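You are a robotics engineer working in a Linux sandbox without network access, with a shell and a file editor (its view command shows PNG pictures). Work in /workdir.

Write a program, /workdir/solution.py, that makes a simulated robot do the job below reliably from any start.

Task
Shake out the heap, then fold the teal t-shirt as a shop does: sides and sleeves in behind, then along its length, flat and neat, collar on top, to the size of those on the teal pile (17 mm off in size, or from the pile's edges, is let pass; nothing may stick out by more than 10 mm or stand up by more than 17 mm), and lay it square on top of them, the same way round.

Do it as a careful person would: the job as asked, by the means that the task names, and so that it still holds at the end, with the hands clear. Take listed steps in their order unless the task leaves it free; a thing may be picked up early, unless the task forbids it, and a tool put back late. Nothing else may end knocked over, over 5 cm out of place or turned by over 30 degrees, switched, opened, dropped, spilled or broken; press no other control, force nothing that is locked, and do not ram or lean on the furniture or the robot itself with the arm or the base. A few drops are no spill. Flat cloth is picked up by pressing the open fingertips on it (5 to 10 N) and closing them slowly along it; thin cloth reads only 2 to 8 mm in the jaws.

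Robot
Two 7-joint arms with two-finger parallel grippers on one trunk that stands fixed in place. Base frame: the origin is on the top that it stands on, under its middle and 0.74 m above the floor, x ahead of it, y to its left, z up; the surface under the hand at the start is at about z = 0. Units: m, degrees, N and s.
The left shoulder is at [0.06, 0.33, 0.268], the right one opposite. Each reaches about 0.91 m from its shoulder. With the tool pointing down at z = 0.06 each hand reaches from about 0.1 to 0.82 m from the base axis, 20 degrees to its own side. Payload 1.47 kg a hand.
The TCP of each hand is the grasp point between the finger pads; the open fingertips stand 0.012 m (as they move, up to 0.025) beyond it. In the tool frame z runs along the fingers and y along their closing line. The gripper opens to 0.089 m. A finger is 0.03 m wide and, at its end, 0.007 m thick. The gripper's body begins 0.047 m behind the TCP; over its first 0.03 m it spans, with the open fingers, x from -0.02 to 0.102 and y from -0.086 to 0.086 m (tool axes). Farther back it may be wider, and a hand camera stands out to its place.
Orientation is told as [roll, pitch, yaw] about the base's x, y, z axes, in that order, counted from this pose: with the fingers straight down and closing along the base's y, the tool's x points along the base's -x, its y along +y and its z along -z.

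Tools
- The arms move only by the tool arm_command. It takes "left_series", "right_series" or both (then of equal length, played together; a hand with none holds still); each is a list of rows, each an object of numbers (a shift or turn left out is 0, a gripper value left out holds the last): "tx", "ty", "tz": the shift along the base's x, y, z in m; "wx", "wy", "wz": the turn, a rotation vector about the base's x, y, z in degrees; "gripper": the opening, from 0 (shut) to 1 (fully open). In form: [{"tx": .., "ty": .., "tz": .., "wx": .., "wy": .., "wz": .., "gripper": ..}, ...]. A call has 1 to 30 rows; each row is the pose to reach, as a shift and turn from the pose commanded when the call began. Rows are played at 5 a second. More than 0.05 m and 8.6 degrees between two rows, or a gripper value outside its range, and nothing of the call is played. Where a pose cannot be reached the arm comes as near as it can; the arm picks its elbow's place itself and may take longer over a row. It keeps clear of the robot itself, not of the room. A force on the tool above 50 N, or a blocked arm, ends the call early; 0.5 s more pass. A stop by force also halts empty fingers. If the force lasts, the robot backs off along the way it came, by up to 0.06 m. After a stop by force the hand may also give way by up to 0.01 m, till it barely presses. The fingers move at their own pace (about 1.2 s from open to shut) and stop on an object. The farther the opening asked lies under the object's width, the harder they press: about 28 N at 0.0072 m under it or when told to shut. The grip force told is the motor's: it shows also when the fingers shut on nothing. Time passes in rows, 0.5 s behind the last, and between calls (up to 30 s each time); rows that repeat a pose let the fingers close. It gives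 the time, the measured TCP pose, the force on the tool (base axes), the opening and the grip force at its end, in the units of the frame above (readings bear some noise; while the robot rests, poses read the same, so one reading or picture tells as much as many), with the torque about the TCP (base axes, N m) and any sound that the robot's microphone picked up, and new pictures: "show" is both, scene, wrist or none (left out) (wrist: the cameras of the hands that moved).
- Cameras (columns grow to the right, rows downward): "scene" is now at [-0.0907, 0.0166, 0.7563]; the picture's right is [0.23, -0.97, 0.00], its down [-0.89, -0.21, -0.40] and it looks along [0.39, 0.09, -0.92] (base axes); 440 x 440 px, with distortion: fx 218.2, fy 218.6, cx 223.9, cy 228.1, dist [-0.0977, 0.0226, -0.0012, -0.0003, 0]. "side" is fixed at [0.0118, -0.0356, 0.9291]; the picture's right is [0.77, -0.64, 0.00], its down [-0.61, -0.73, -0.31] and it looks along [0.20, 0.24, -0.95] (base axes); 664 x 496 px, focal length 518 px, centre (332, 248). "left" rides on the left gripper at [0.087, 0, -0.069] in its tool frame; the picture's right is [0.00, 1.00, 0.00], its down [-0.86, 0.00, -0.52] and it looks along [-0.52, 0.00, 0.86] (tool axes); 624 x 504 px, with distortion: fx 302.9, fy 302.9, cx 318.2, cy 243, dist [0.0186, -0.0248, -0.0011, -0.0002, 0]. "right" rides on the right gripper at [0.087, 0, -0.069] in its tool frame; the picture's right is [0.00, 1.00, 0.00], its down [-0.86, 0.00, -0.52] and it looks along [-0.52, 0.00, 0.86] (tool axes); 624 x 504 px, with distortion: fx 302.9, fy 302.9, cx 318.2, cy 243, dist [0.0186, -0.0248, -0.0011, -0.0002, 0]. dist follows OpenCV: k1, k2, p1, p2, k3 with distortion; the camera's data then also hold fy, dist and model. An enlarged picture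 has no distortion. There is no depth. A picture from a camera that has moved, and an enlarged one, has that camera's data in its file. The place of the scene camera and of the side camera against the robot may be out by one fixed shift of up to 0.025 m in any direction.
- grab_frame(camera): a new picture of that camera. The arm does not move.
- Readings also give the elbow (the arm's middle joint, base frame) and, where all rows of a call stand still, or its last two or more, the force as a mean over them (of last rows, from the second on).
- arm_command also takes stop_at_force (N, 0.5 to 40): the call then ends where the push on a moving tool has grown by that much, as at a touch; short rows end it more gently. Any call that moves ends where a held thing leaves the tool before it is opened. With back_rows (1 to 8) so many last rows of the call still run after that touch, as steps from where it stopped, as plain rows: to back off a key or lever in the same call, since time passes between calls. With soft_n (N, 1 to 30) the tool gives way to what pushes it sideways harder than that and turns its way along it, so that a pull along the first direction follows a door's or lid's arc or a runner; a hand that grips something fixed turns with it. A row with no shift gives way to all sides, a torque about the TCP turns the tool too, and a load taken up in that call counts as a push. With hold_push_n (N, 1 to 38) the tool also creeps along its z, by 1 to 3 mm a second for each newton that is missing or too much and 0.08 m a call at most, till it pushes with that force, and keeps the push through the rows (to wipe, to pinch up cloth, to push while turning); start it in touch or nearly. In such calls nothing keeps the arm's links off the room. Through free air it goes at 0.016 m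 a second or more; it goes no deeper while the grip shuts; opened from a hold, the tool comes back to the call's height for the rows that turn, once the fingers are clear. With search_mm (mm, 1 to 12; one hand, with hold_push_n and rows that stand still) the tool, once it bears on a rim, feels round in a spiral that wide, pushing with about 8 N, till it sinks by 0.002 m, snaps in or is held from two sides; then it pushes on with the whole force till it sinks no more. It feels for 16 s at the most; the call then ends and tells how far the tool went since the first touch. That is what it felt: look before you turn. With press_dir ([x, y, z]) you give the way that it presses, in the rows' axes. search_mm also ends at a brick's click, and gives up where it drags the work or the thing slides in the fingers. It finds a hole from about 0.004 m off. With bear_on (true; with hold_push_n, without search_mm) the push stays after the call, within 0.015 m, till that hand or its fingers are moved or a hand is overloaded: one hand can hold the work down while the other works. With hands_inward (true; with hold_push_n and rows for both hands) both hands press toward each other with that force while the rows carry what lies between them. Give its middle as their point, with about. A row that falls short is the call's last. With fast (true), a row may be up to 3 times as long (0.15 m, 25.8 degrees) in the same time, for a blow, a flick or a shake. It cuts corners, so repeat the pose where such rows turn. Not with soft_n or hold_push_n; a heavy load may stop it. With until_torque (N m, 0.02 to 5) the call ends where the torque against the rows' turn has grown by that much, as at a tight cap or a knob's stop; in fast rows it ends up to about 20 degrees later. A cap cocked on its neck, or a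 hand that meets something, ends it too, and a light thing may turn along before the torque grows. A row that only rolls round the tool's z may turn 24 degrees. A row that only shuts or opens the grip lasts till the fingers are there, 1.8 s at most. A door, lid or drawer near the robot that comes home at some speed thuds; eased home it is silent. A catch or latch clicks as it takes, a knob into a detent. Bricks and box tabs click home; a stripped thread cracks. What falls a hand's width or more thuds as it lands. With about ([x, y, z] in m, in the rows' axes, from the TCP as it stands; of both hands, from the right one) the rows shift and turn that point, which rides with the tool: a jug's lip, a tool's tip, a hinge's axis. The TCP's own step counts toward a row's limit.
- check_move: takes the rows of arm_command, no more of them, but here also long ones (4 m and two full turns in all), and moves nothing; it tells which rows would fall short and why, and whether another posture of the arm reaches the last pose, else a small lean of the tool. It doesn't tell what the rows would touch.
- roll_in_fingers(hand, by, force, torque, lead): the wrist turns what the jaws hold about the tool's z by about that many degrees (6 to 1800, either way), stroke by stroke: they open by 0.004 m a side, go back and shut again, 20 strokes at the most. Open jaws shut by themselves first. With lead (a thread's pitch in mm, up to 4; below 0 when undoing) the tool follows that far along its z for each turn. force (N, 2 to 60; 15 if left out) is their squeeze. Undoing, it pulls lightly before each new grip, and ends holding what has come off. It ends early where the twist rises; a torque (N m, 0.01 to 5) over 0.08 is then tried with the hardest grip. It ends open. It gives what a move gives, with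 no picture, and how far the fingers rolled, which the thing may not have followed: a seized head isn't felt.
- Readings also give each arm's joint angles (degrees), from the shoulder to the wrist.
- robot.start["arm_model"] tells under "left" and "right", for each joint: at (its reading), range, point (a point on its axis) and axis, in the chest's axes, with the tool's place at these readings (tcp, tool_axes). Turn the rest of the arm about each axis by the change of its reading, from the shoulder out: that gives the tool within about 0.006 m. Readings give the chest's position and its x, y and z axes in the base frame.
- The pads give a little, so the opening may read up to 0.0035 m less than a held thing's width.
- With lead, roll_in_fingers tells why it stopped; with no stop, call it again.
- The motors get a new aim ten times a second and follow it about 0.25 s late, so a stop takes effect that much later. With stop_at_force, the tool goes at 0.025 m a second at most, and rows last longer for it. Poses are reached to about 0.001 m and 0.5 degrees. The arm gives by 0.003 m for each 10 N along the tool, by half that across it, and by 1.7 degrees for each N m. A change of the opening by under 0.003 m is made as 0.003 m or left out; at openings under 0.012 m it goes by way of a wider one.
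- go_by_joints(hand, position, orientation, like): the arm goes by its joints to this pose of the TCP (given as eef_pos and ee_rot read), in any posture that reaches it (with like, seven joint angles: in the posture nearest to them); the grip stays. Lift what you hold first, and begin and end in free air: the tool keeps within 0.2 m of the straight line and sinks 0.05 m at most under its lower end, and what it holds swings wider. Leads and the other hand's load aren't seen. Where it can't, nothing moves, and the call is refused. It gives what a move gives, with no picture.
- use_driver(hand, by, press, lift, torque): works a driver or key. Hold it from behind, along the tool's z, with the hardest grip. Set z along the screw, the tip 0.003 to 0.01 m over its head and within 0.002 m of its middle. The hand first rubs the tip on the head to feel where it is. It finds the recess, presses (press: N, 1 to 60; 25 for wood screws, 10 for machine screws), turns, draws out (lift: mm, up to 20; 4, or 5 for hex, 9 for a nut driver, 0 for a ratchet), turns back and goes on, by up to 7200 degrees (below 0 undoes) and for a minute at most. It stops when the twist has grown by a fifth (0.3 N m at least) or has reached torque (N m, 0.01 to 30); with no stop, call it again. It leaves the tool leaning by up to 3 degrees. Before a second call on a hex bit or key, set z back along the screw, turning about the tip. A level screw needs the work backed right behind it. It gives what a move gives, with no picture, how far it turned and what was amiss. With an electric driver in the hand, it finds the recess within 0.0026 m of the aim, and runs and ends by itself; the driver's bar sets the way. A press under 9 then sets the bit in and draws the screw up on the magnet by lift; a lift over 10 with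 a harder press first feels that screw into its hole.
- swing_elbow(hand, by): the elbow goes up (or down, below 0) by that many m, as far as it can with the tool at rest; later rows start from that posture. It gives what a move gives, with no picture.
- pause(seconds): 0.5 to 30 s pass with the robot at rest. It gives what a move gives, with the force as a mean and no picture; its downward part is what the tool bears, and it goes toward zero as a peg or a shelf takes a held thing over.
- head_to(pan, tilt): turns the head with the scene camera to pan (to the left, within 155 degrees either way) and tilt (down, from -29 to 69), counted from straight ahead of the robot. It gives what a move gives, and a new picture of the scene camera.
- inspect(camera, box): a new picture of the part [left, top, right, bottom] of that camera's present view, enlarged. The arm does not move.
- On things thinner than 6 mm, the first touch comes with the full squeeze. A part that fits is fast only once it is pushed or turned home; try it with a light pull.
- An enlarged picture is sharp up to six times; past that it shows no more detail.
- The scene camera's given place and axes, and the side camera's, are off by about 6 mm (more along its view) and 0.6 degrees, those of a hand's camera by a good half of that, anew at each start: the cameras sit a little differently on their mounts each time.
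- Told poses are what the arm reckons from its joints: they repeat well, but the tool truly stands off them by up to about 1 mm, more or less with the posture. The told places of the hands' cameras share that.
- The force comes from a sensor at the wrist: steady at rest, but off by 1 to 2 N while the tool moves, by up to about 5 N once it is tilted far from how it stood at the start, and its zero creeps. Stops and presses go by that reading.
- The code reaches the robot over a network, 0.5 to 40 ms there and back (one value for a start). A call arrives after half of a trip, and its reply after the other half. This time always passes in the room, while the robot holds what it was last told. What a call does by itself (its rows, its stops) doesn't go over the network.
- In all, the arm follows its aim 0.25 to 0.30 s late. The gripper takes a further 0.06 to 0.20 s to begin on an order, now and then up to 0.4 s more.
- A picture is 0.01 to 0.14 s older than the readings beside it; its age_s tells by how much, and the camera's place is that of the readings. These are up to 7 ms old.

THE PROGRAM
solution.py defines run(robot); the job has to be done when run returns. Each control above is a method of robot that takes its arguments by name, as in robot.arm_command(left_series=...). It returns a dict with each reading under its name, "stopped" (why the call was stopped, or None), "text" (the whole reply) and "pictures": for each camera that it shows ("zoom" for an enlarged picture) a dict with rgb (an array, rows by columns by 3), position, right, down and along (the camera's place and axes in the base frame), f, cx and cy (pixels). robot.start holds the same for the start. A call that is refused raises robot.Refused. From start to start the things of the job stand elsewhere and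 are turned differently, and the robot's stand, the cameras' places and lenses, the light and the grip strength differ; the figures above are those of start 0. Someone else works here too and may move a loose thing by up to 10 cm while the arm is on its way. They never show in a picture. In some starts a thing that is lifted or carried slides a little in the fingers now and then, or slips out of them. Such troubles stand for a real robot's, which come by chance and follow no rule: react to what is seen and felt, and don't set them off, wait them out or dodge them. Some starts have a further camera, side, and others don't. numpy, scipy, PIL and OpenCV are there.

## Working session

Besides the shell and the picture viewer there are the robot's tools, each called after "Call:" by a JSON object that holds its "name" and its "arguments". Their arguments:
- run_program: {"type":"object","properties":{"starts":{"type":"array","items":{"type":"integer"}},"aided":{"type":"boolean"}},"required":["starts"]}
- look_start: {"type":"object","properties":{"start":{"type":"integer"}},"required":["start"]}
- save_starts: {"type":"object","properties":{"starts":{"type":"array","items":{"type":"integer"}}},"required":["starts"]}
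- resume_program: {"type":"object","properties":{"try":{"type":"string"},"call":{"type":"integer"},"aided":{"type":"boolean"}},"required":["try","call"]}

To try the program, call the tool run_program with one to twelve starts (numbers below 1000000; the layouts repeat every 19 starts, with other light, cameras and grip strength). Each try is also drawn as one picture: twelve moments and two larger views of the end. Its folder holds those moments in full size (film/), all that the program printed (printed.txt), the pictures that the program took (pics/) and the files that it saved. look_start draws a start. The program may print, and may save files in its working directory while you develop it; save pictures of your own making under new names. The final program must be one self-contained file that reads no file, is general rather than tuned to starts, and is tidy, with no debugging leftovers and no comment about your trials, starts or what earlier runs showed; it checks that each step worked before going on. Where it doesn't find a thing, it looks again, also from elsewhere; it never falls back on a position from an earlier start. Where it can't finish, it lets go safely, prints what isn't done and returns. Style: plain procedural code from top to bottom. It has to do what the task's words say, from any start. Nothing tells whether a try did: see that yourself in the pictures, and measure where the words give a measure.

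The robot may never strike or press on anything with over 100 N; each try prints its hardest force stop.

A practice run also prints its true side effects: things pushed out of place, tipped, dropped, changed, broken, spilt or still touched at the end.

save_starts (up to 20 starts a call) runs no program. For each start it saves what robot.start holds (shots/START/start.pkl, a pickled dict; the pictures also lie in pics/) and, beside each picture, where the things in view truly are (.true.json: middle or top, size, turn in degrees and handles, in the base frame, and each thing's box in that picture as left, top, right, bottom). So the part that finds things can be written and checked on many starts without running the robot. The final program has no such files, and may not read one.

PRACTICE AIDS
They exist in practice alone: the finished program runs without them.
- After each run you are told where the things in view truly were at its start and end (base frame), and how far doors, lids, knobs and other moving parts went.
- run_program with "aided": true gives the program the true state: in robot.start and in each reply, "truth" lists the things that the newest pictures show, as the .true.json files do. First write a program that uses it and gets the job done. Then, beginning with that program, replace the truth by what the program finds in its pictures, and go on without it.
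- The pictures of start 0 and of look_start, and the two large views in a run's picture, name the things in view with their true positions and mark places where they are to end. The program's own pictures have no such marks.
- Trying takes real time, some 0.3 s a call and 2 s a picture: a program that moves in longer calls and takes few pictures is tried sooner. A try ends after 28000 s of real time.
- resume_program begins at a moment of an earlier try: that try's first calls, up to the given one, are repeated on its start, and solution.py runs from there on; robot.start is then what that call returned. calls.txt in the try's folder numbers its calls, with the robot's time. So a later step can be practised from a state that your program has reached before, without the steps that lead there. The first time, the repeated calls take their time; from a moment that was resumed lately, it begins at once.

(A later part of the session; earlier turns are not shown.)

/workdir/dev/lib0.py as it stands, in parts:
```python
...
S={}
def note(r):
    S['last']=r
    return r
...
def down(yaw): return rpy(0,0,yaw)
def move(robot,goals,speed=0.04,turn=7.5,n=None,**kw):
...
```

View /tmp/a.png

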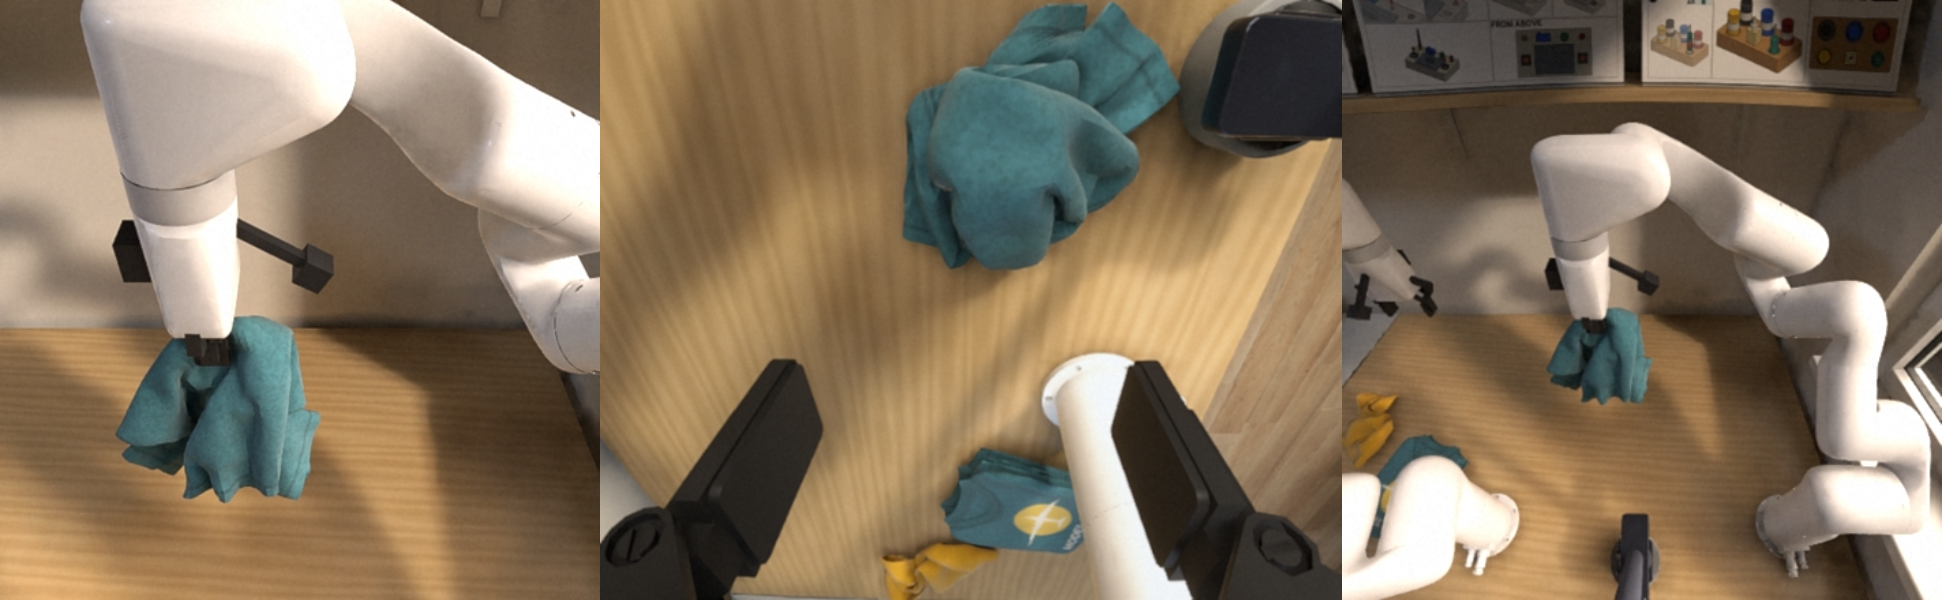

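```bash
cd /workdir; cat >> dev/lib0.py <<'E'
KEYS=('time','left_','right_','chest','head pan','pictures')
def extra(r):
    return ' / '.join(l for l in r['text'].split('\n') if not l.startswith(KEYS) and 'joints allow' not in l)
def tj(tag,h):
    r=S['last']
    print(tag,h[0],'t',r['time'],r[h+'_eef_pos'],r[h+'_ee_rot'],'q',r[h+'_joint angles'],'elb',r[h+'_elbow'],extra(r))
E
cat dev/lib0.py > solution.py; cat >> solution.py <<'E'
def run(robot):
    note(robot.start); S['t0']=time.time()
    print('clock',time.time())
    for pan,tilt in [(0,15),(60,20),(-60,25)]:
        note(robot.head_to(pan=pan,tilt=tilt))
    print(S['last'].keys())
    for h,s in (('right',-1),('left',1)):
        tj('start',h)
        for p,yaw in [([0.45,0.3*s,0.25],0),([0.3,0.3*s,0.25],0),([0.25,0.08*s,0.25],0),([0.25,0.08*s,0.25],-90*s),([0.4,0.05*s,0.5],-90*s),([0.4,0.05*s,0.62],0),([0.45,-0.1*s,0.2],0),([0.55,0.3*s,0.2],0),([0.4,0.3*s,0.3],0)]:
            move(robot,{h:(p,down(yaw),1)}); tj(str((p,yaw)),h)
    r=robot.check_move(left_series=[dict(tx=-0.2,ty=0.25,tz=-0.2)]); print(r)
    r=robot.check_move(right_series=[dict(tx=-0.2,ty=0.75,tz=-0.2)]); print(r)
    print('clock',time.time())
E
```

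```text
(no output)
```

Call:
{"name": "run_program", "arguments": {"starts": [0,1]}}

```text
start 0: the program ran to its end; ended at 43 s after 23 calls; force stops 0; side effects: none; picture: runs/004_start0/film.png
truly, at the start (base frame, m): teal t-shirt middle [0.169, 0.057, 0.032], its own corners (two of the hem, then the upper outer ends) [[0.165, 0.136, 0.001], [0.174, 0.064, 0.001], [0.071, 0.008, 0.001], [0.246, 0.112, 0.001]], the middle of its top edge [0.147, -0.027, 0.005], 20% lying open
truly, at the end (base frame, m): teal t-shirt middle [0.169, 0.057, 0.032], its own corners (two of the hem, then the upper outer ends) [[0.165, 0.136, 0.001], [0.174, 0.064, 0.001], [0.071, 0.008, 0.001], [0.246, 0.112, 0.001]], the middle of its top edge [0.147, -0.027, 0.005], 20% lying open
43.3, -175.4] elb [0.3208, 0.3199, 0.4111] left hand out of reach, approached as far as the arm can: row 7 (row 7: joint 1, 7 at its end (1 is at the shoulder); short by 0.016 m and 0.0 degrees) / the right forearm leant on something, up to 14 N / hardest press of base, trunk or arm so far: 56 N / stops so far: 2
([0.4, 0.05, 0.62], 0) l t 36.7 [0.3871, 0.0526, 0.5486] [0.0, 0.1, -39.5] q [175.5, -27.1, -90.6, 43.9, -36.2, 129.8, -159.6] elb [0.197, 0.2881, 0.529] left hand out of reach, approached as far as the arm can: row 8 (row 8: joint 1 at its end (1 is at the shoulder); short by 0.009 m and 5.0 degrees) / the right forearm leant on something, up to 15 N / hardest press of base, trunk or arm so far: 56 N / stops so far: 2
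([0.45, -0.1, 0.2], 0) l t 38.9 [0.4366, -0.0646, 0.278] [-0.3, 0.1, -8.8] q [167.4, -38.1, -98.4, 90.0, -37.6, 84.6, -117.9] elb [0.2541, 0.3201, 0.4941] left hand out of reach, approached as far as the arm can: row 8 (row 8: the arm would meet the other arm; short by 0.008 m and 1.0 degrees) / the right forearm leant on something, up to 21 N / hardest press of base, trunk or arm so far: 56 N / stops so far: 2
([0.55, 0.3, 0.2], 0) l t 41.5 [0.5503, 0.2987, 0.1988] [-0.1, 0.0, 0.1] q [109.8, -44.8, -88.2, 111.7, -46.5, 75.9, -143.2] elb [0.1789, 0.5049, 0.4769] the right forearm leant on something, up to 29 N / hardest press of base, trunk or arm so far: 56 N / stops so far: 2
([0.4, 0.3, 0.3], 0) l t 43.0 [0.3998, 0.3001, 0.2999] [0.5, -0.5, 0.2] q [79.2, -52.4, -49.3, 128.0, -37.6, 91.8, -137.3] elb [0.059, 0.545, 0.4739] the right forearm leant on something, up to 10 N / hardest press of base, trunk or arm so far: 56 N / stops so far: 2
{'stopped': None, 'text': 'left hand would fall short: row 1 (row 1: joint 2, 7 at its end (1 is at the shoulder); short by 0.006 m and 0.0 degrees; another posture of the arm reaches the last pose)', 'left hand would fall short': 'row 1 (row 1: joint 2, 7 at its end (1 is at the shoulder); short by 0.006 m and 0.0 degrees; another posture of the arm reaches the last pose)', 'pictures': {}}
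{'stopped': None, 'text': 'right hand would fall short: row 1 (row 1: joint 1 at its end (1 is at the shoulder); short by 0.54 m and 0.0 degrees; no clear posture reaches the last pose from here)', 'right hand would fall short': 'row 1 (row 1: joint 1 at its end (1 is at the shoulder); short by 0.54 m and 0.0 degrees; no clear posture reaches the last pose from here)', 'pictures': {}}
clock 1798238709.0653417

start 1: the program ran to its end; ended at 50 s after 23 calls; force stops 0; side effects: none; picture: runs/004_start1/film.png
truly, at the start (base frame, m): teal t-shirt middle [0.485, 0.274, 0.032], its own corners (two of the hem, then the upper outer ends) [[0.538, 0.333, 0.001], [0.493, 0.276, 0.001], [0.381, 0.309, 0.001], [0.578, 0.259, 0.001]], the middle of its top edge [0.41, 0.231, 0.005], 20% lying open; folded teal t-shirt middle [0.264, -0.012, 0.031], turned 64.0 degrees; folded teal t-shirt middle [0.25, -0.012, 0.01], turned 61.0 degrees
truly, at the end (base frame, m): teal t-shirt middle [0.485, 0.274, 0.032], its own corners (two of the hem, then the upper outer ends) [[0.538, 0.333, 0.001], [0.493, 0.276, 0.001], [0.381, 0.309, 0.001], [0.578, 0.259, 0.001]], the middle of its top edge [0.41, 0.231, 0.005], 20% lying open; folded teal t-shirt middle [0.264, -0.012, 0.031], turned 64.0 degrees; folded teal t-shirt middle [0.25, -0.012, 0.01], turned 61.0 degrees
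[85.1, -57.9, -50.7, 127.1, -41.5, 95.9, -133.4] elb [0.081, -0.5631, 0.4521] 
start l t 28.1 [0.3553, 0.3753, 0.3244] [0.0, 0.0, 0.0] q [-48.9, -41.5, 27.5, 131.8, 17.9, 86.6, 151.3] elb [-0.0269, 0.194, 0.518] 
([0.45, 0.3, 0.25], 0) l t 30.3 [0.45, 0.3011, 0.2502] [0.0, 0.0, 0.0] q [-51.7, -25.4, 48.7, 128.9, 20.1, 69.7, 166.9] elb [0.032, 0.2319, 0.548] 
([0.3, 0.3, 0.25], 0) l t 31.7 [0.2994, 0.2997, 0.2495] [0.0, -0.3, 0.0] q [-35.5, -58.5, 30.2, 150.9, 25.7, 84.1, 158.7] elb [-0.1091, 0.1769, 0.4601] 
([0.25, 0.08, 0.25], 0) l t 33.5 [0.2562, 0.1056, 0.2501] [0.0, 0.2, 0.0] q [-36.0, -77.6, 50.1, 138.9, 50.7, 104.7, 175.4] elb [-0.142, 0.1331, 0.3641] left hand out of reach, approached as far as the arm can: row 6 (row 6: the arm would meet the robot's body; short by 0.026 m and 0.0 degrees)
([0.25, 0.08, 0.25], -90) l t 36.7 [0.2498, 0.0797, 0.2499] [-0.1, 0.1, -90.3] q [-19.1, -59.7, 50.5, 138.6, 41.8, 89.3, 101.3] elb [-0.1501, 0.2141, 0.445] 
([0.4, 0.05, 0.5], -90) l t 39.6 [0.3997, 0.0486, 0.5006] [-0.1, 0.1, -89.6] q [-73.1, -19.4, 88.6, 65.5, 21.2, 113.6, 114.7] elb [0.0821, 0.2233, 0.545] 
([0.4, 0.05, 0.62], 0) l t 41.6 [0.3997, 0.0497, 0.5579] [0.2, -0.3, -46.0] q [-122.0, -30.5, 107.6, 21.2, 46.7, 138.1, 160.7] elb [0.1881, 0.219, 0.5131] left hand out of reach, approached as far as the arm can: row 7 (row 7: the arm is stretched; short by 0.012 m and 9.0 degrees)
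([0.45, -0.1, 0.2], 0) l t 44.6 [0.4397, -0.069, 0.2705] [0.0, -0.3, -9.3] q [-90.2, -89.4, 50.9, 85.7, 92.7, 128.7, 175.5] elb [0.1021, 0.037, 0.3039] left hand out of reach, approached as far as the arm can: row 9 (row 9: joint 7 at its end (1 is at the shoulder); short by 0.039 m and 5.0 degrees)
([0.55, 0.3, 0.2], 0) l t 47.1 [0.5501, 0.3001, 0.2] [-0.1, 0.1, -0.3] q [-117.7, -94.7, 60.0, 107.8, 85.0, 120.1, 134.1] elb [0.2369, 0.0909, 0.2702] 
([0.4, 0.3, 0.3], 0) l t 49.5 [0.4002, 0.3007, 0.301] [0.2, 0.2, 0.1] q [-107.9, -91.4, 42.3, 121.9, 60.9, 129.7, 120.1] elb [0.1841, 0.0609, 0.3] 
{'stopped': None, 'text': 'every row is in reach', 'every row is in reach': '', 'pictures': {}}
{'stopped': None, 'text': 'right hand would fall short: row 1 (row 1: the arm would meet the other arm; short by 0.508 m and 0.0 degrees; no clear posture reaches the last pose from here)', 'right hand would fall short': 'row 1 (row 1: the arm would meet the other arm; short by 0.508 m and 0.0 degrees; no clear posture reaches the last pose from here)', 'pictures': {}}
clock 1798238712.3558404
```

```bash
cd /workdir; for s in 0 1; do head -16 runs/004_start$s/printed.txt | grep -v dict_keys | cut -c1-400; done; ls runs/004_start0/pics; python3 -c "
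import cv2,numpy as np,glob
rows=[]
for s in (0,1):
    f=sorted(glob.glob(f'runs/004_start{s}/pics/*scene.png'))[1:4]
    rows.append(np.hstack([cv2.imread(x) for x in (f[1],f[0],f[2])]))
cv2.imwrite('/tmp/a.png',np.vstack(rows))"
```

```text
clock 1798238675.0096054
start r t 5.8 [0.5109, -0.0747, 0.272] [0.0, -0.2, 0.0] q [6.0, 8.6, 25.5, 100.2, -4.0, 71.9, -147.6] elb [0.1479, -0.2979, 0.551] 
([0.45, -0.3, 0.25], 0) r t 7.6 [0.45, -0.3005, 0.2498] [0.1, -0.2, 0.0] q [5.4, -16.0, -1.1, 129.9, -0.3, 65.9, -175.5] elb [0.0301, -0.3339, 0.564] 
([0.3, -0.3, 0.25], 0) r t 9.1 [0.3, -0.299, 0.25] [-0.2, 0.1, 0.0] q [20.7, -49.3, -10.0, 151.8, -7.9, 77.3, -164.1] elb [-0.1131, -0.405, 0.4979] 
([0.25, -0.08, 0.25], 0) r t 11.7 [0.2505, -0.0813, 0.2499] [0.0, 0.0, 0.0] q [33.7, -33.3, 15.8, 142.4, 9.1, 70.2, -136.1] elb [-0.0469, -0.3841, 0.5409] 
([0.25, -0.08, 0.25], 90) r t 15.4 [0.2493, -0.0797, 0.2504] [0.1, -0.1, 89.9] q [125.4, -60.8, -50.6, 138.7, -42.3, 89.8, -175.2] elb [0.2322, -0.5021, 0.4398] 
([0.4, -0.05, 0.5], 90) r t 17.4 [0.3729, -0.0552, 0.4556] [0.2, -0.1, 89.9] q [175.3, -69.1, -37.0, 78.5, -70.0, 143.3, -175.5] elb [0.3198, -0.3199, 0.4121] right hand out of reach, approached as far as the arm can: row 7 (row 7: joint 1, 7 at its end (1 is at the shoulder); short by 0.016 m and 0.0 degrees)
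([0.4, -0.05, 0.62], 0) r t 19.4 [0.3877, -0.0535, 0.5478] [-0.2, 0.2, 39.2] q [175.1, -27.8, -88.6, 44.1, -37.6, 130.2, -158.8] elb [0.1991, -0.2888, 0.5282] right hand out of reach, approached as far as the arm can: row 7 (row 7: joint 1 at its end (1 is at the shoulder); short by 0.004 m and 2.0 degrees)
([0.45, 0.1, 0.2], 0) r t 22.1 [0.4498, 0.1011, 0.2002] [0.0, -0.1, 0.0] q [175.4, -50.9, -101.4, 88.6, -50.2, 82.1, -102.9] elb [0.2969, -0.297, 0.445] 
stopped stopped in row 9 (right hand): the arm was blocked (forearm on something outside); the commanded pose is now the measured one
([0.55, -0.3, 0.2], 0) r t 24.2 [0.503, -0.1283, 0.2005] [0.3, -0.4, 1.6] q [129.6, -49.7, -84.7, 112.6, -50.9, 79.0, -121.2] elb [0.241, -0.467, 0.461] the right forearm leant on something, up to 74 N / hardest press of base, trunk or arm so far: 56 N / stops so far: 1 / stopped in row 9 (right hand): the arm was blocked (forearm on something outside); the commanded pose is now the measured one
stopped stopped in row 2 (right hand): the arm was blocked; the commanded pose is now the measured one
([0.4, -0.3, 0.3], 0) r t 25.1 [0.4976, -0.1281, 0.2021] [0.3, -0.5, 2.3] q [128.7, -49.7, -83.7, 113.7, -50.7, 78.9, -121.3] elb [0.2382, -0.469, 0.4619] the right forearm leant on something, up to 37 N / hardest press of base, trunk or arm so far: 56 N / stops so far: 2 / stopped in row 2 (right hand): the arm was blocked; the commanded pose is now the measured one
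start l t 25.1 [0.3729, 0.2722, 0.3644] [0.1, -0.1, 0.2] q [82.7, -51.0, -41.7, 120.1, -31.9, 100.7, -133.0] elb [0.069, 0.5361, 0.4832] the right forearm leant on something, up to 37 N / hardest press of base, trunk or arm so far: 56 N / stops so far: 2 / stopped in row 2 (right hand): the arm was blocked; the commanded pose is now the measured one
([0.45, 0.3, 0.25], 0) l t 26.4 [0.4495, 0.3005, 0.2495] [0.1, 0.1, 0.2] q [87.4, -49.4, -63.0, 126.4, -42.9, 84.0, -138.6] elb [0.0968, 0.539, 0.4769] the right forearm leant on something, up to 11 N / hardest press of base, trunk or arm so far: 56 N / stops so far: 2
clock 1798238677.7347062
start r t 5.6 [0.3878, 0.0568, 0.3012] [0.0, 0.0, 0.0] q [46.2, 5.5, 3.7, 98.4, -0.4, 76.2, -130.0] elb [0.1131, -0.27, 0.5549] 
([0.45, -0.3, 0.25], 0) r t 9.0 [0.4496, -0.3, 0.25] [0.0, 0.1, 0.0] q [26.3, -16.9, -19.9, 129.6, -6.2, 66.6, -170.3] elb [0.0341, -0.3631, 0.563] 
([0.3, -0.3, 0.25], 0) r t 10.5 [0.3006, -0.2996, 0.2497] [0.0, -0.1, 0.0] q [23.6, -49.9, -12.4, 151.9, -9.7, 77.4, -162.4] elb [-0.111, -0.4172, 0.4959] 
([0.25, -0.08, 0.25], 0) r t 13.1 [0.2503, -0.0806, 0.2503] [0.0, 0.0, 0.0] q [38.3, -32.6, 12.0, 142.3, 6.9, 70.0, -133.9] elb [-0.0372, -0.3931, 0.542] 
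([0.25, -0.08, 0.25], 90) r t 16.2 [0.25, -0.0808, 0.25] [0.0, -0.2, 89.9] q [125.1, -61.0, -50.6, 138.8, -42.5, 89.8, -175.3] elb [0.231, -0.5032, 0.4391] 
([0.4, -0.05, 0.5], 90) r t 18.1 [0.3725, -0.0551, 0.4553] [0.0, -0.1, 89.9] q [175.2, -69.1, -37.0, 78.7, -70.0, 143.2, -175.3] elb [0.3211, -0.3198, 0.412] right hand out of reach, approached as far as the arm can: row 7 (row 7: joint 1, 7 at its end (1 is at the shoulder); short by 0.016 m and 0.0 degrees)
([0.4, -0.05, 0.62], 0) r t 20.3 [0.3882, -0.0529, 0.5479] [-0.1, 0.1, 39.3] q [175.3, -27.9, -88.7, 44.0, -37.6, 130.2, -159.0] elb [0.2002, -0.289, 0.528] right hand out of reach, approached as far as the arm can: row 7 (row 7: joint 1 at its end (1 is at the shoulder); short by 0.004 m and 2.0 degrees)
([0.45, 0.1, 0.2], 0) r t 23.0 [0.4492, 0.0999, 0.2001] [0.2, 0.2, 0.1] q [175.2, -50.1, -102.0, 89.0, -49.1, 81.3, -103.5] elb [0.2951, -0.2983, 0.4481] 
([0.55, -0.3, 0.2], 0) r t 26.6 [0.5494, -0.2986, 0.1995] [0.0, -0.1, 0.1] q [110.6, -53.4, -83.9, 111.1, -53.8, 82.2, -138.9] elb [0.1901, -0.529, 0.4471] 
([0.4, -0.3, 0.3], 0) r t 28.1 [0.4008, -0.2997, 0.3002] [0.0, -0.4, 0.0] q [85.1, -57.9, -50.7, 127.1, -41.5, 95.9, -133.4] elb [0.081, -0.5631, 0.4521] 
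start l t 28.1 [0.3553, 0.3753, 0.3244] [0.0, 0.0, 0.0] q [-48.9, -41.5, 27.5, 131.8, 17.9, 86.6, 151.3] elb [-0.0269, 0.194, 0.518] 
([0.45, 0.3, 0.25], 0) l t 30.3 [0.45, 0.3011, 0.2502] [0.0, 0.0, 0.0] q [-51.7, -25.4, 48.7, 128.9, 20.1, 69.7, 166.9] elb [0.032, 0.2319, 0.548] 
([0.3, 0.3, 0.25], 0) l t 31.7 [0.2994, 0.2997, 0.2495] [0.0, -0.3, 0.0] q [-35.5, -58.5, 30.2, 150.9, 25.7, 84.1, 158.7] elb [-0.1091, 0.1769, 0.4601] 
([0.25, 0.08, 0.25], 0) l t 33.5 [0.2562, 0.1056, 0.2501] [0.0, 0.2, 0.0] q [-36.0, -77.6, 50.1, 138.9, 50.7, 104.7, 175.4] elb [-0.142, 0.1331, 0.3641] left hand out of reach, approached as far as the arm can: row 6 (row 6: the arm would meet the robot's body; short by 0.026 m and 0.0 degrees)
000_left.json
000_left.png
000_right.json
000_right.png
000_scene.json
000_scene.png
000_side.json
000_side.png
001_scene.json
001_scene.png
002_scene.json
002_scene.png
003_scene.json
003_scene.png
```

View /tmp/a.png

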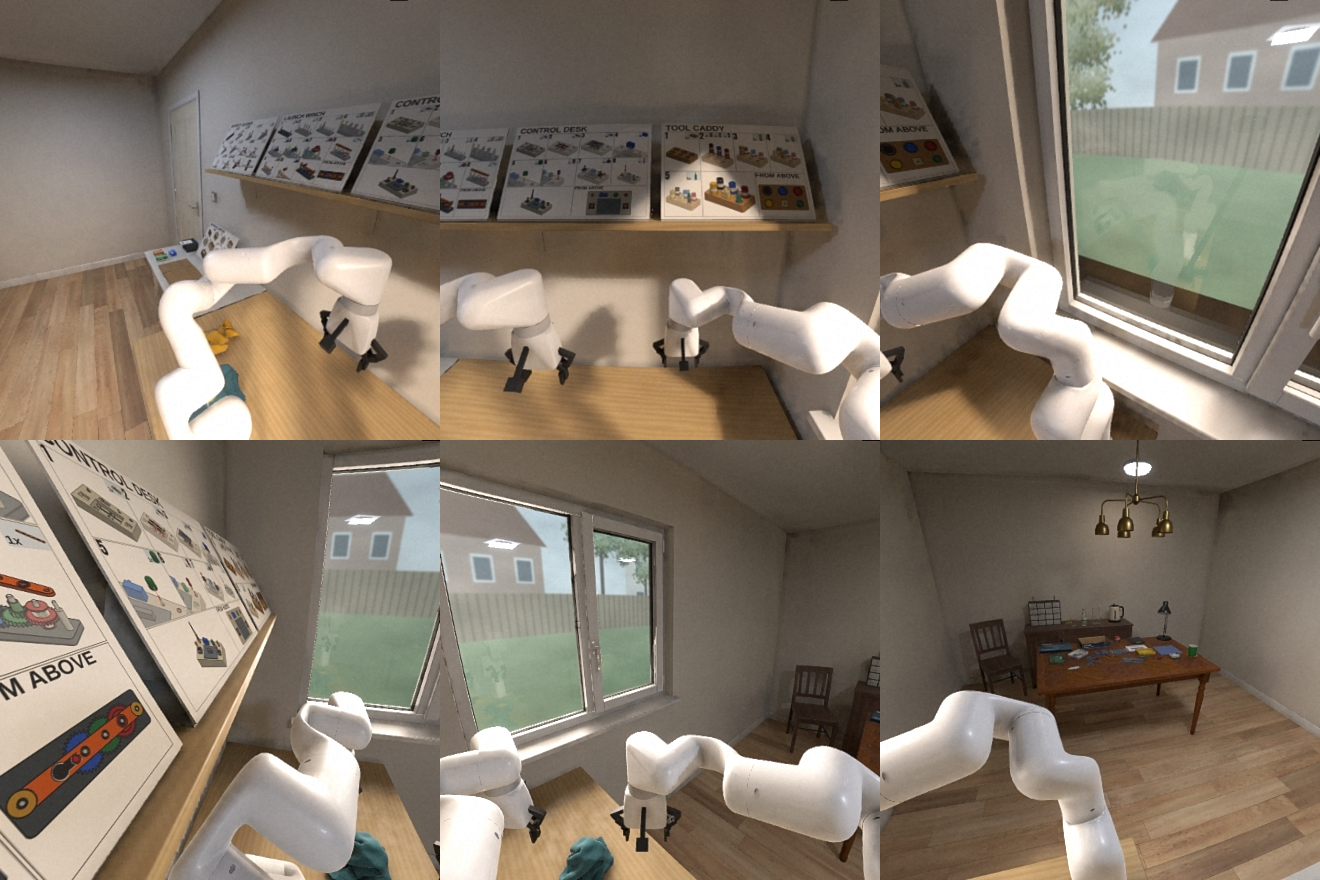

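```bash
cd /workdir
cat > dev/kin.py <<'E'
import numpy as np, pickle
from scipy.spatial.transform import Rotation as Rot
def fk(m,q,chest=np.array([0,0,0.268])):
    R=np.eye(3); t=np.zeros(3); pts=[]; axs=[]
    for a,p,qi,q0 in zip(m['axis'],m['point'],q,m['at']):
        a=np.array(a);a/=np.linalg.norm(a); p=np.array(p)
        pts.append(R@p+t+chest); axs.append(R@a)
        Ri=Rot.from_rotvec(a*np.radians(qi-q0)).as_matrix()
        t=t+R@(p-Ri@p); R=R@Ri
    return R@np.array(m['tcp'])+t+chest, R@np.array(m['tool_axes']).T, np.array(pts), np.array(axs)
if __name__=='__main__':
    np.set_printoptions(precision=4,suppress=True)
    s=pickle.load(open('../shots/0/start.pkl','rb'))
    for h in ('left','right'):
        m=s['arm_model'][h]
        for x in fk(m,np.zeros(7)): print(x)
    print(fk(s['arm_model']['right'],[175.4, -50.9, -101.4, 88.6, -50.2, 82.1, -102.9])[:2])
E
cd dev; python3 kin.py
```

```text
[-0.0408  0.3299  1.1503]
[[-1.     -0.0002  0.    ]
 [ 0.0002 -1.     -0.0001]
 [ 0.     -0.0001  1.    ]]
[[ 0.06    0.33    0.268 ]
 [ 0.06    0.33    0.268 ]
 [ 0.06    0.33    0.5611]
 [ 0.1126  0.33    0.5611]
 [ 0.0351  0.33    0.9036]
 [ 0.0351  0.33    0.9036]
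 [-0.0408  0.33    1.0005]]
[[ 0.      0.     -1.    ]
 [ 0.0001  1.      0.    ]
 [ 0.      0.     -1.    ]
 [ 0.0001  1.      0.0001]
 [-0.      0.0001 -1.    ]
 [ 0.0002  1.      0.0001]
 [-0.      0.0001 -1.    ]]
[-0.041  -0.3299  1.1504]
[[-1.      0.0002 -0.0001]
 [-0.0002 -1.      0.    ]
 [-0.0001  0.      1.    ]]
[[ 0.06   -0.33    0.268 ]
 [ 0.06   -0.33    0.268 ]
 [ 0.06   -0.33    0.561 ]
 [ 0.1124 -0.3299  0.5611]
 [ 0.0349 -0.33    0.9037]
 [ 0.0349 -0.33    0.9037]
 [-0.041  -0.33    1.0006]]
[[ 0.      0.      1.    ]
 [-0.0001  1.      0.    ]
 [-0.     -0.      1.    ]
 [-0.0001  1.      0.    ]
 [-0.0001 -0.0001  1.    ]
 [-0.0002  1.      0.    ]
 [-0.0001  0.      1.    ]]
(array([0.4498, 0.1004, 0.1999]), array([[-1.    ,  0.0005,  0.0001],
       [ 0.0005,  1.    , -0.0005],
       [-0.0001, -0.0005, -1.    ]]))
```

```bash
cd /workdir; cat > dev/lib1.py <<'E'
import time
import cv2
import numpy as np
from scipy.spatial.transform import Rotation as Rot

HANDS = ('left', 'right')
BASE = {'left': np.array([0.06, 0.33]), 'right': np.array([0.06, -0.33])}
DOWN = np.diag([-1.0, 1.0, -1.0])
FULL = 0.089
S = {}


def unit(a):
    return np.array([np.cos(np.radians(a)), np.sin(np.radians(a))])


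def angle(v):
    return float(np.degrees(np.arctan2(v[1], v[0])))


def wrap(a):
    return (a + 180.0) % 360.0 - 180.0


def at(p, z):
    return np.array([p[0], p[1], z], float)


def tool(cam, lean=0.0, toward=None):
    """Tool axes: camera side facing `cam` degrees, fingertips leaning by `lean` toward `toward`."""
    R = Rot.from_euler('z', cam + 180.0, degrees=True).as_matrix() @ DOWN
    d = unit(cam if toward is None else toward)
    return Rot.from_rotvec(np.radians(lean) * np.array([d[1], -d[0], 0.0])).as_matrix() @ R


def note(reply):
    S['last'] = reply
    return reply


def pose(h):
    r = S['last']
    return np.array(r[h + '_eef_pos']), Rot.from_euler('xyz', r[h + '_ee_rot'], degrees=True).as_matrix() @ DOWN


def forward(h, q):
    m = S['model'][h]
    R, t, pts, axes = np.eye(3), np.array(S['chest']), [], []
    for a, p, qi, q0 in zip(m['axis'], m['point'], q, m['at']):
        a, p = np.array(a) / np.linalg.norm(a), np.array(p)
        pts.append(R @ p + t)
        axes.append(R @ a)
        Ri = Rot.from_rotvec(a * np.radians(qi - q0)).as_matrix()
        t = t + R @ (p - Ri @ p)
        R = R @ Ri
    return R @ np.array(m['tcp']) + t, R @ np.array(m['tool_axes']).T, np.array(pts), np.array(axes)


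def upright(h, p, R):
    """Joint angles with the elbow on top that reach the pose, or None."""
    s = -1.0 if h == 'left' else 1.0
    az = angle((p - 0.2 * R[:, 2])[:2] - BASE[h])
    q = np.array([s * az, 10.0, 0.0, 110.0, 0.0, 60.0, s * wrap(az - angle(R[:2, 0] + R[:2, 2] * max(R[2, 0], 0)))])
    free = [0, 1, 3, 4, 5, 6]
    for _ in range(60):
        t, Q, pts, axes = forward(h, q)
        e = np.r_[p - t, 0.3 * Rot.from_matrix(R @ Q.T).as_rotvec()]
        if np.linalg.norm(e) < 2e-4:
            lo, hi = np.array(S['model'][h]['range']).T
            q[6] = wrap(q[6])
            return q if np.all((q > lo + 2) & (q < hi - 2)) else None
        J = np.r_[np.cross(axes, t - pts).T, 0.3 * axes.T][:, free]
        step = np.degrees(np.linalg.solve(J.T @ J + 1e-4 * np.eye(6), J.T @ e))
        q[free] += step * min(1.0, 20.0 / np.abs(step).max())
    return None


def jump(robot, h, p, R):
    q = upright(h, np.array(p, float), R)
    kw = {} if q is None else {'like': [float(a) for a in q]}
    rpy = Rot.from_matrix(R @ DOWN.T).as_euler('xyz', degrees=True)
    r = note(robot.go_by_joints(hand=h, position=[float(a) for a in p], orientation=[float(a) for a in rpy], **kw))
    remark(r)
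    return r


def remark(r):
    keys = ('time', 'left_', 'right_', 'chest', 'head pan', 'pictures')
    x = ' / '.join(l for l in r['text'].split('\n') if not l.startswith(keys) and 'joints allow' not in l)
    if x:
        print('   >>', r['time'], x)


def play(robot, tracks, **kw):
    """tracks: hand -> list of (position, axes, opening or None), one a row."""
    n = max(len(t) for t in tracks.values())
    for k in range(0, n, 30):
        args = {}
        for h, t in tracks.items():
            p0, R0 = pose(h)
            rows = []
            for i in range(k, min(n, k + 30)):
                p, R, g = t[min(i, len(t) - 1)]
                row = dict(zip(('tx', 'ty', 'tz', 'wx', 'wy', 'wz'),
                               map(float, np.r_[p - p0, Rot.from_matrix(R @ R0.T).as_rotvec(degrees=True)])))
                if g is not None:
                    row['gripper'] = float(np.clip(g / FULL, 0, 1))
                rows.append(row)
            args[h + '_series'] = rows
        r = note(robot.arm_command(**args, **kw))
        remark(r)
        if r['stopped'] or 'out of reach' in r['text']:
            return False
    return True


def move(robot, *legs, step=0.04, turn=7.5, **kw):
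    """Each leg: hand -> (position, axes, opening), None keeping a value; 'step' or 'rows' sets its pace."""
    hands = [h for h in HANDS if any(h in leg for leg in legs)]
    now = {h: pose(h) for h in hands}
    tracks = {h: [] for h in hands}
    for leg in legs:
        goal, n = {}, leg.get('rows', 1)
        for h in hands:
            p, R, g = leg.get(h, (None, None, None))
            p = now[h][0] if p is None else np.array(p, float)
            R = now[h][1] if R is None else R
            w = Rot.from_matrix(R @ now[h][1].T).as_rotvec()
            goal[h] = p, R, g, w
            n = max(n, np.linalg.norm(p - now[h][0]) / leg.get('step', step), np.degrees(np.linalg.norm(w)) / turn)
        n = int(np.ceil(n))
        for h, (p, R, g, w) in goal.items():
            for f in np.arange(1, n + 1) / n:
                tracks[h].append((now[h][0] + f * (p - now[h][0]), Rot.from_rotvec(f * w).as_matrix() @ now[h][1], g))
            now[h] = p, R
    return play(robot, tracks, **kw)


def tip(gap):
    """How far the fingertips stand beyond the TCP at this opening."""
    return 0.025 - 0.013 * (gap / FULL) ** 2


def touch_z(R, gap):
    return tip(gap) * -R[2, 2] + 0.015 * abs(R[2, 0]) + (gap / 2 + 0.007) * abs(R[2, 1])


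def fingertips(xy, z, R, gap=0.0):
    """TCP place that puts the lowest edge of the fingertips at xy, z."""
    low = R[:, 2] * tip(gap) - R[:, 0] * 0.015 * np.clip(R[2, 0] * 6, -1, 1)
    return at(np.array(xy[:2]) - low[:2], z + touch_z(R, gap))


def pinch(robot, hands, gap, force=7.0, n=5):
    rows = [{'gripper': gap / FULL}] * 4 + [{'gripper': float(g)} for g in np.linspace(gap / FULL, 0, n + 1)[1:]]
    r = note(robot.arm_command(**{h + '_series': rows for h in hands}, hold_push_n=force, press_dir=[0, 0, -1]))
    remark(r)
    return r


def begin(robot):
    note(robot.start)
    S.update(model=robot.start['arm_model'], chest=robot.start['chest position'], t0=time.time())


def tell(tag, hands=HANDS):
    r = S['last']
    print(tag, 't', r['time'], 'real %.0f' % (time.time() - S['t0']), *[
        f"| {h[0]} {r[h+'_eef_pos']} F{r[h+'_wrist_force']} gap {r[h+'_finger_gap']} q{[int(a) for a in r[h+'_joint angles']]}" for h in hands])


def snap(robot, cam, box=None, say=True):
    r = robot.grab_frame(camera=cam) if box is None else robot.inspect(camera=cam, box=box)
    for t in r.get('truth', []) or []:
        if t['name'] == 'teal t-shirt':
            S['tee'] = t
            if say:
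                print('    own', t['own_corners'], 'neck', t.get('neck'), 'open', t['lies_open'], 'top', t['top_z'], 'c', t['centre'])
    return r
E
cat dev/lib1.py > solution.py; cat >> solution.py <<'E'
def run(robot):
    begin(robot)
    t=[x for x in robot.start['truth'] if x['name']=='teal t-shirt'][0]
    c=np.array(t['centre'][:2])
    jump(robot,'left',[0.42,0.4,0.3],tool(-90)); tell('l')
    jump(robot,'right',[0.42,-0.15,0.3],tool(90)); tell('r')
    note(robot.head_to(pan=0,tilt=58))
    if c[0]<0.3:
        move(robot,{'right':(at(c+[0.015,0],0.2),tool(90),FULL)},{'right':(at(c+[0.015,0],0.045),None,None)})
        move(robot,{'right':(None,None,0)}); tell('grip')
        move(robot,{'right':(at(c+[0.06,0],0.09),None,None)},{'right':([0.42,0.05,0.09],tool(90+35),None)},{'right':([0.42,0.05,0.05],None,None)})
        move(robot,{'right':(None,None,FULL)})
        move(robot,{'right':([0.42,0.05,0.2],None,None)},{'right':([0.42,-0.2,0.25],tool(90),None)}); tell('moved')
    snap(robot,'scene',[110,110,330,330])
    t=S['tee']; c=np.array(t['centre'][:2])
    a,b=sorted([np.array(p[:2]) for p in t['own_corners'][2:]],key=lambda p:np.linalg.norm(p-BASE['right']))
    G={}
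    for h,p in (('right',a),('left',b)):
        d=(c-p)/np.linalg.norm(c-p); p=p+0.015*d
        az=angle(p-BASE[h]); r=np.linalg.norm(p-BASE[h])
        cam=angle(d)
        if abs(wrap(cam-az))>90: cam+=180
        R=tool(cam,20 if r>0.66 else 0,az); G[h]=(p,R)
    for h in HANDS:
        p,R=G[h]
        move(robot,{h:(fingertips(p,0.15,R),R,0.04)},{h:(fingertips(p,0.012,R,0.04),R,0.04)}); tell('above',[h])
        snap(robot,h,say=False)
        pinch(robot,[h],0.04); tell('pinched',[h])
        m=(a+b)/2; d=(p-m)/np.linalg.norm(p-m)
        move(robot,{h:(at(p+0.06*d,0.08),None,None)}); tell('lifted',[h])
    snap(robot,'scene',[110,110,330,330])
    if c[1]<0.2: m=np.array([0.5,0.0]); d=np.array([0,1.]); back=np.array([-1.,0])
    else: m=np.array([0.5,0.2]); d=np.array([0.707,0.707]); back=np.array([-.707,.707])
    Rr=tool(angle(d),25); Rl=tool(angle(-d),25) if c[1]<0.2 else tool(angle(d),15)
    move(robot,{'left':(at(m+0.2*d,0.48),Rl,None),'right':(at(m-0.2*d,0.48),Rr,None)}); tell('up')
    snap(robot,'scene')
    move(robot,{'left':(at(m+0.3*d,0.48),Rl,None),'right':(at(m-0.3*d,0.48),Rr,None)},step=0.01,stop_at_force=3); tell('stretch')
    snap(robot,'scene')
    w=np.linalg.norm(pose('left')[0]-pose('right')[0])/2-0.005
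    def both(m,z): return {'left':(at(m+w*d,z),Rl,None),'right':(at(m-w*d,z),Rr,None)}
    move(robot,both(m+0.08*back,0.48),both(m-0.04*back,0.48),both(m+0.08*back,0.48),both(m-0.04*back,0.48),step=0.13,turn=20,fast=True); tell('shaken')
    snap(robot,'scene')
    move(robot,both(m+0.3*back,0.42),both(m+0.2*back,0.25),both(m-0.1*back,0.04)); tell('laid')
    snap(robot,'scene')
    move(robot,{h:(None,None,0.04) for h in HANDS})
    move(robot,{h:(pose(h)[0]+[0,0,0.25],None,None) for h in HANDS}); tell('off')
    snap(robot,'scene',[80,80,360,360])
E
```

```text
(no output)
```

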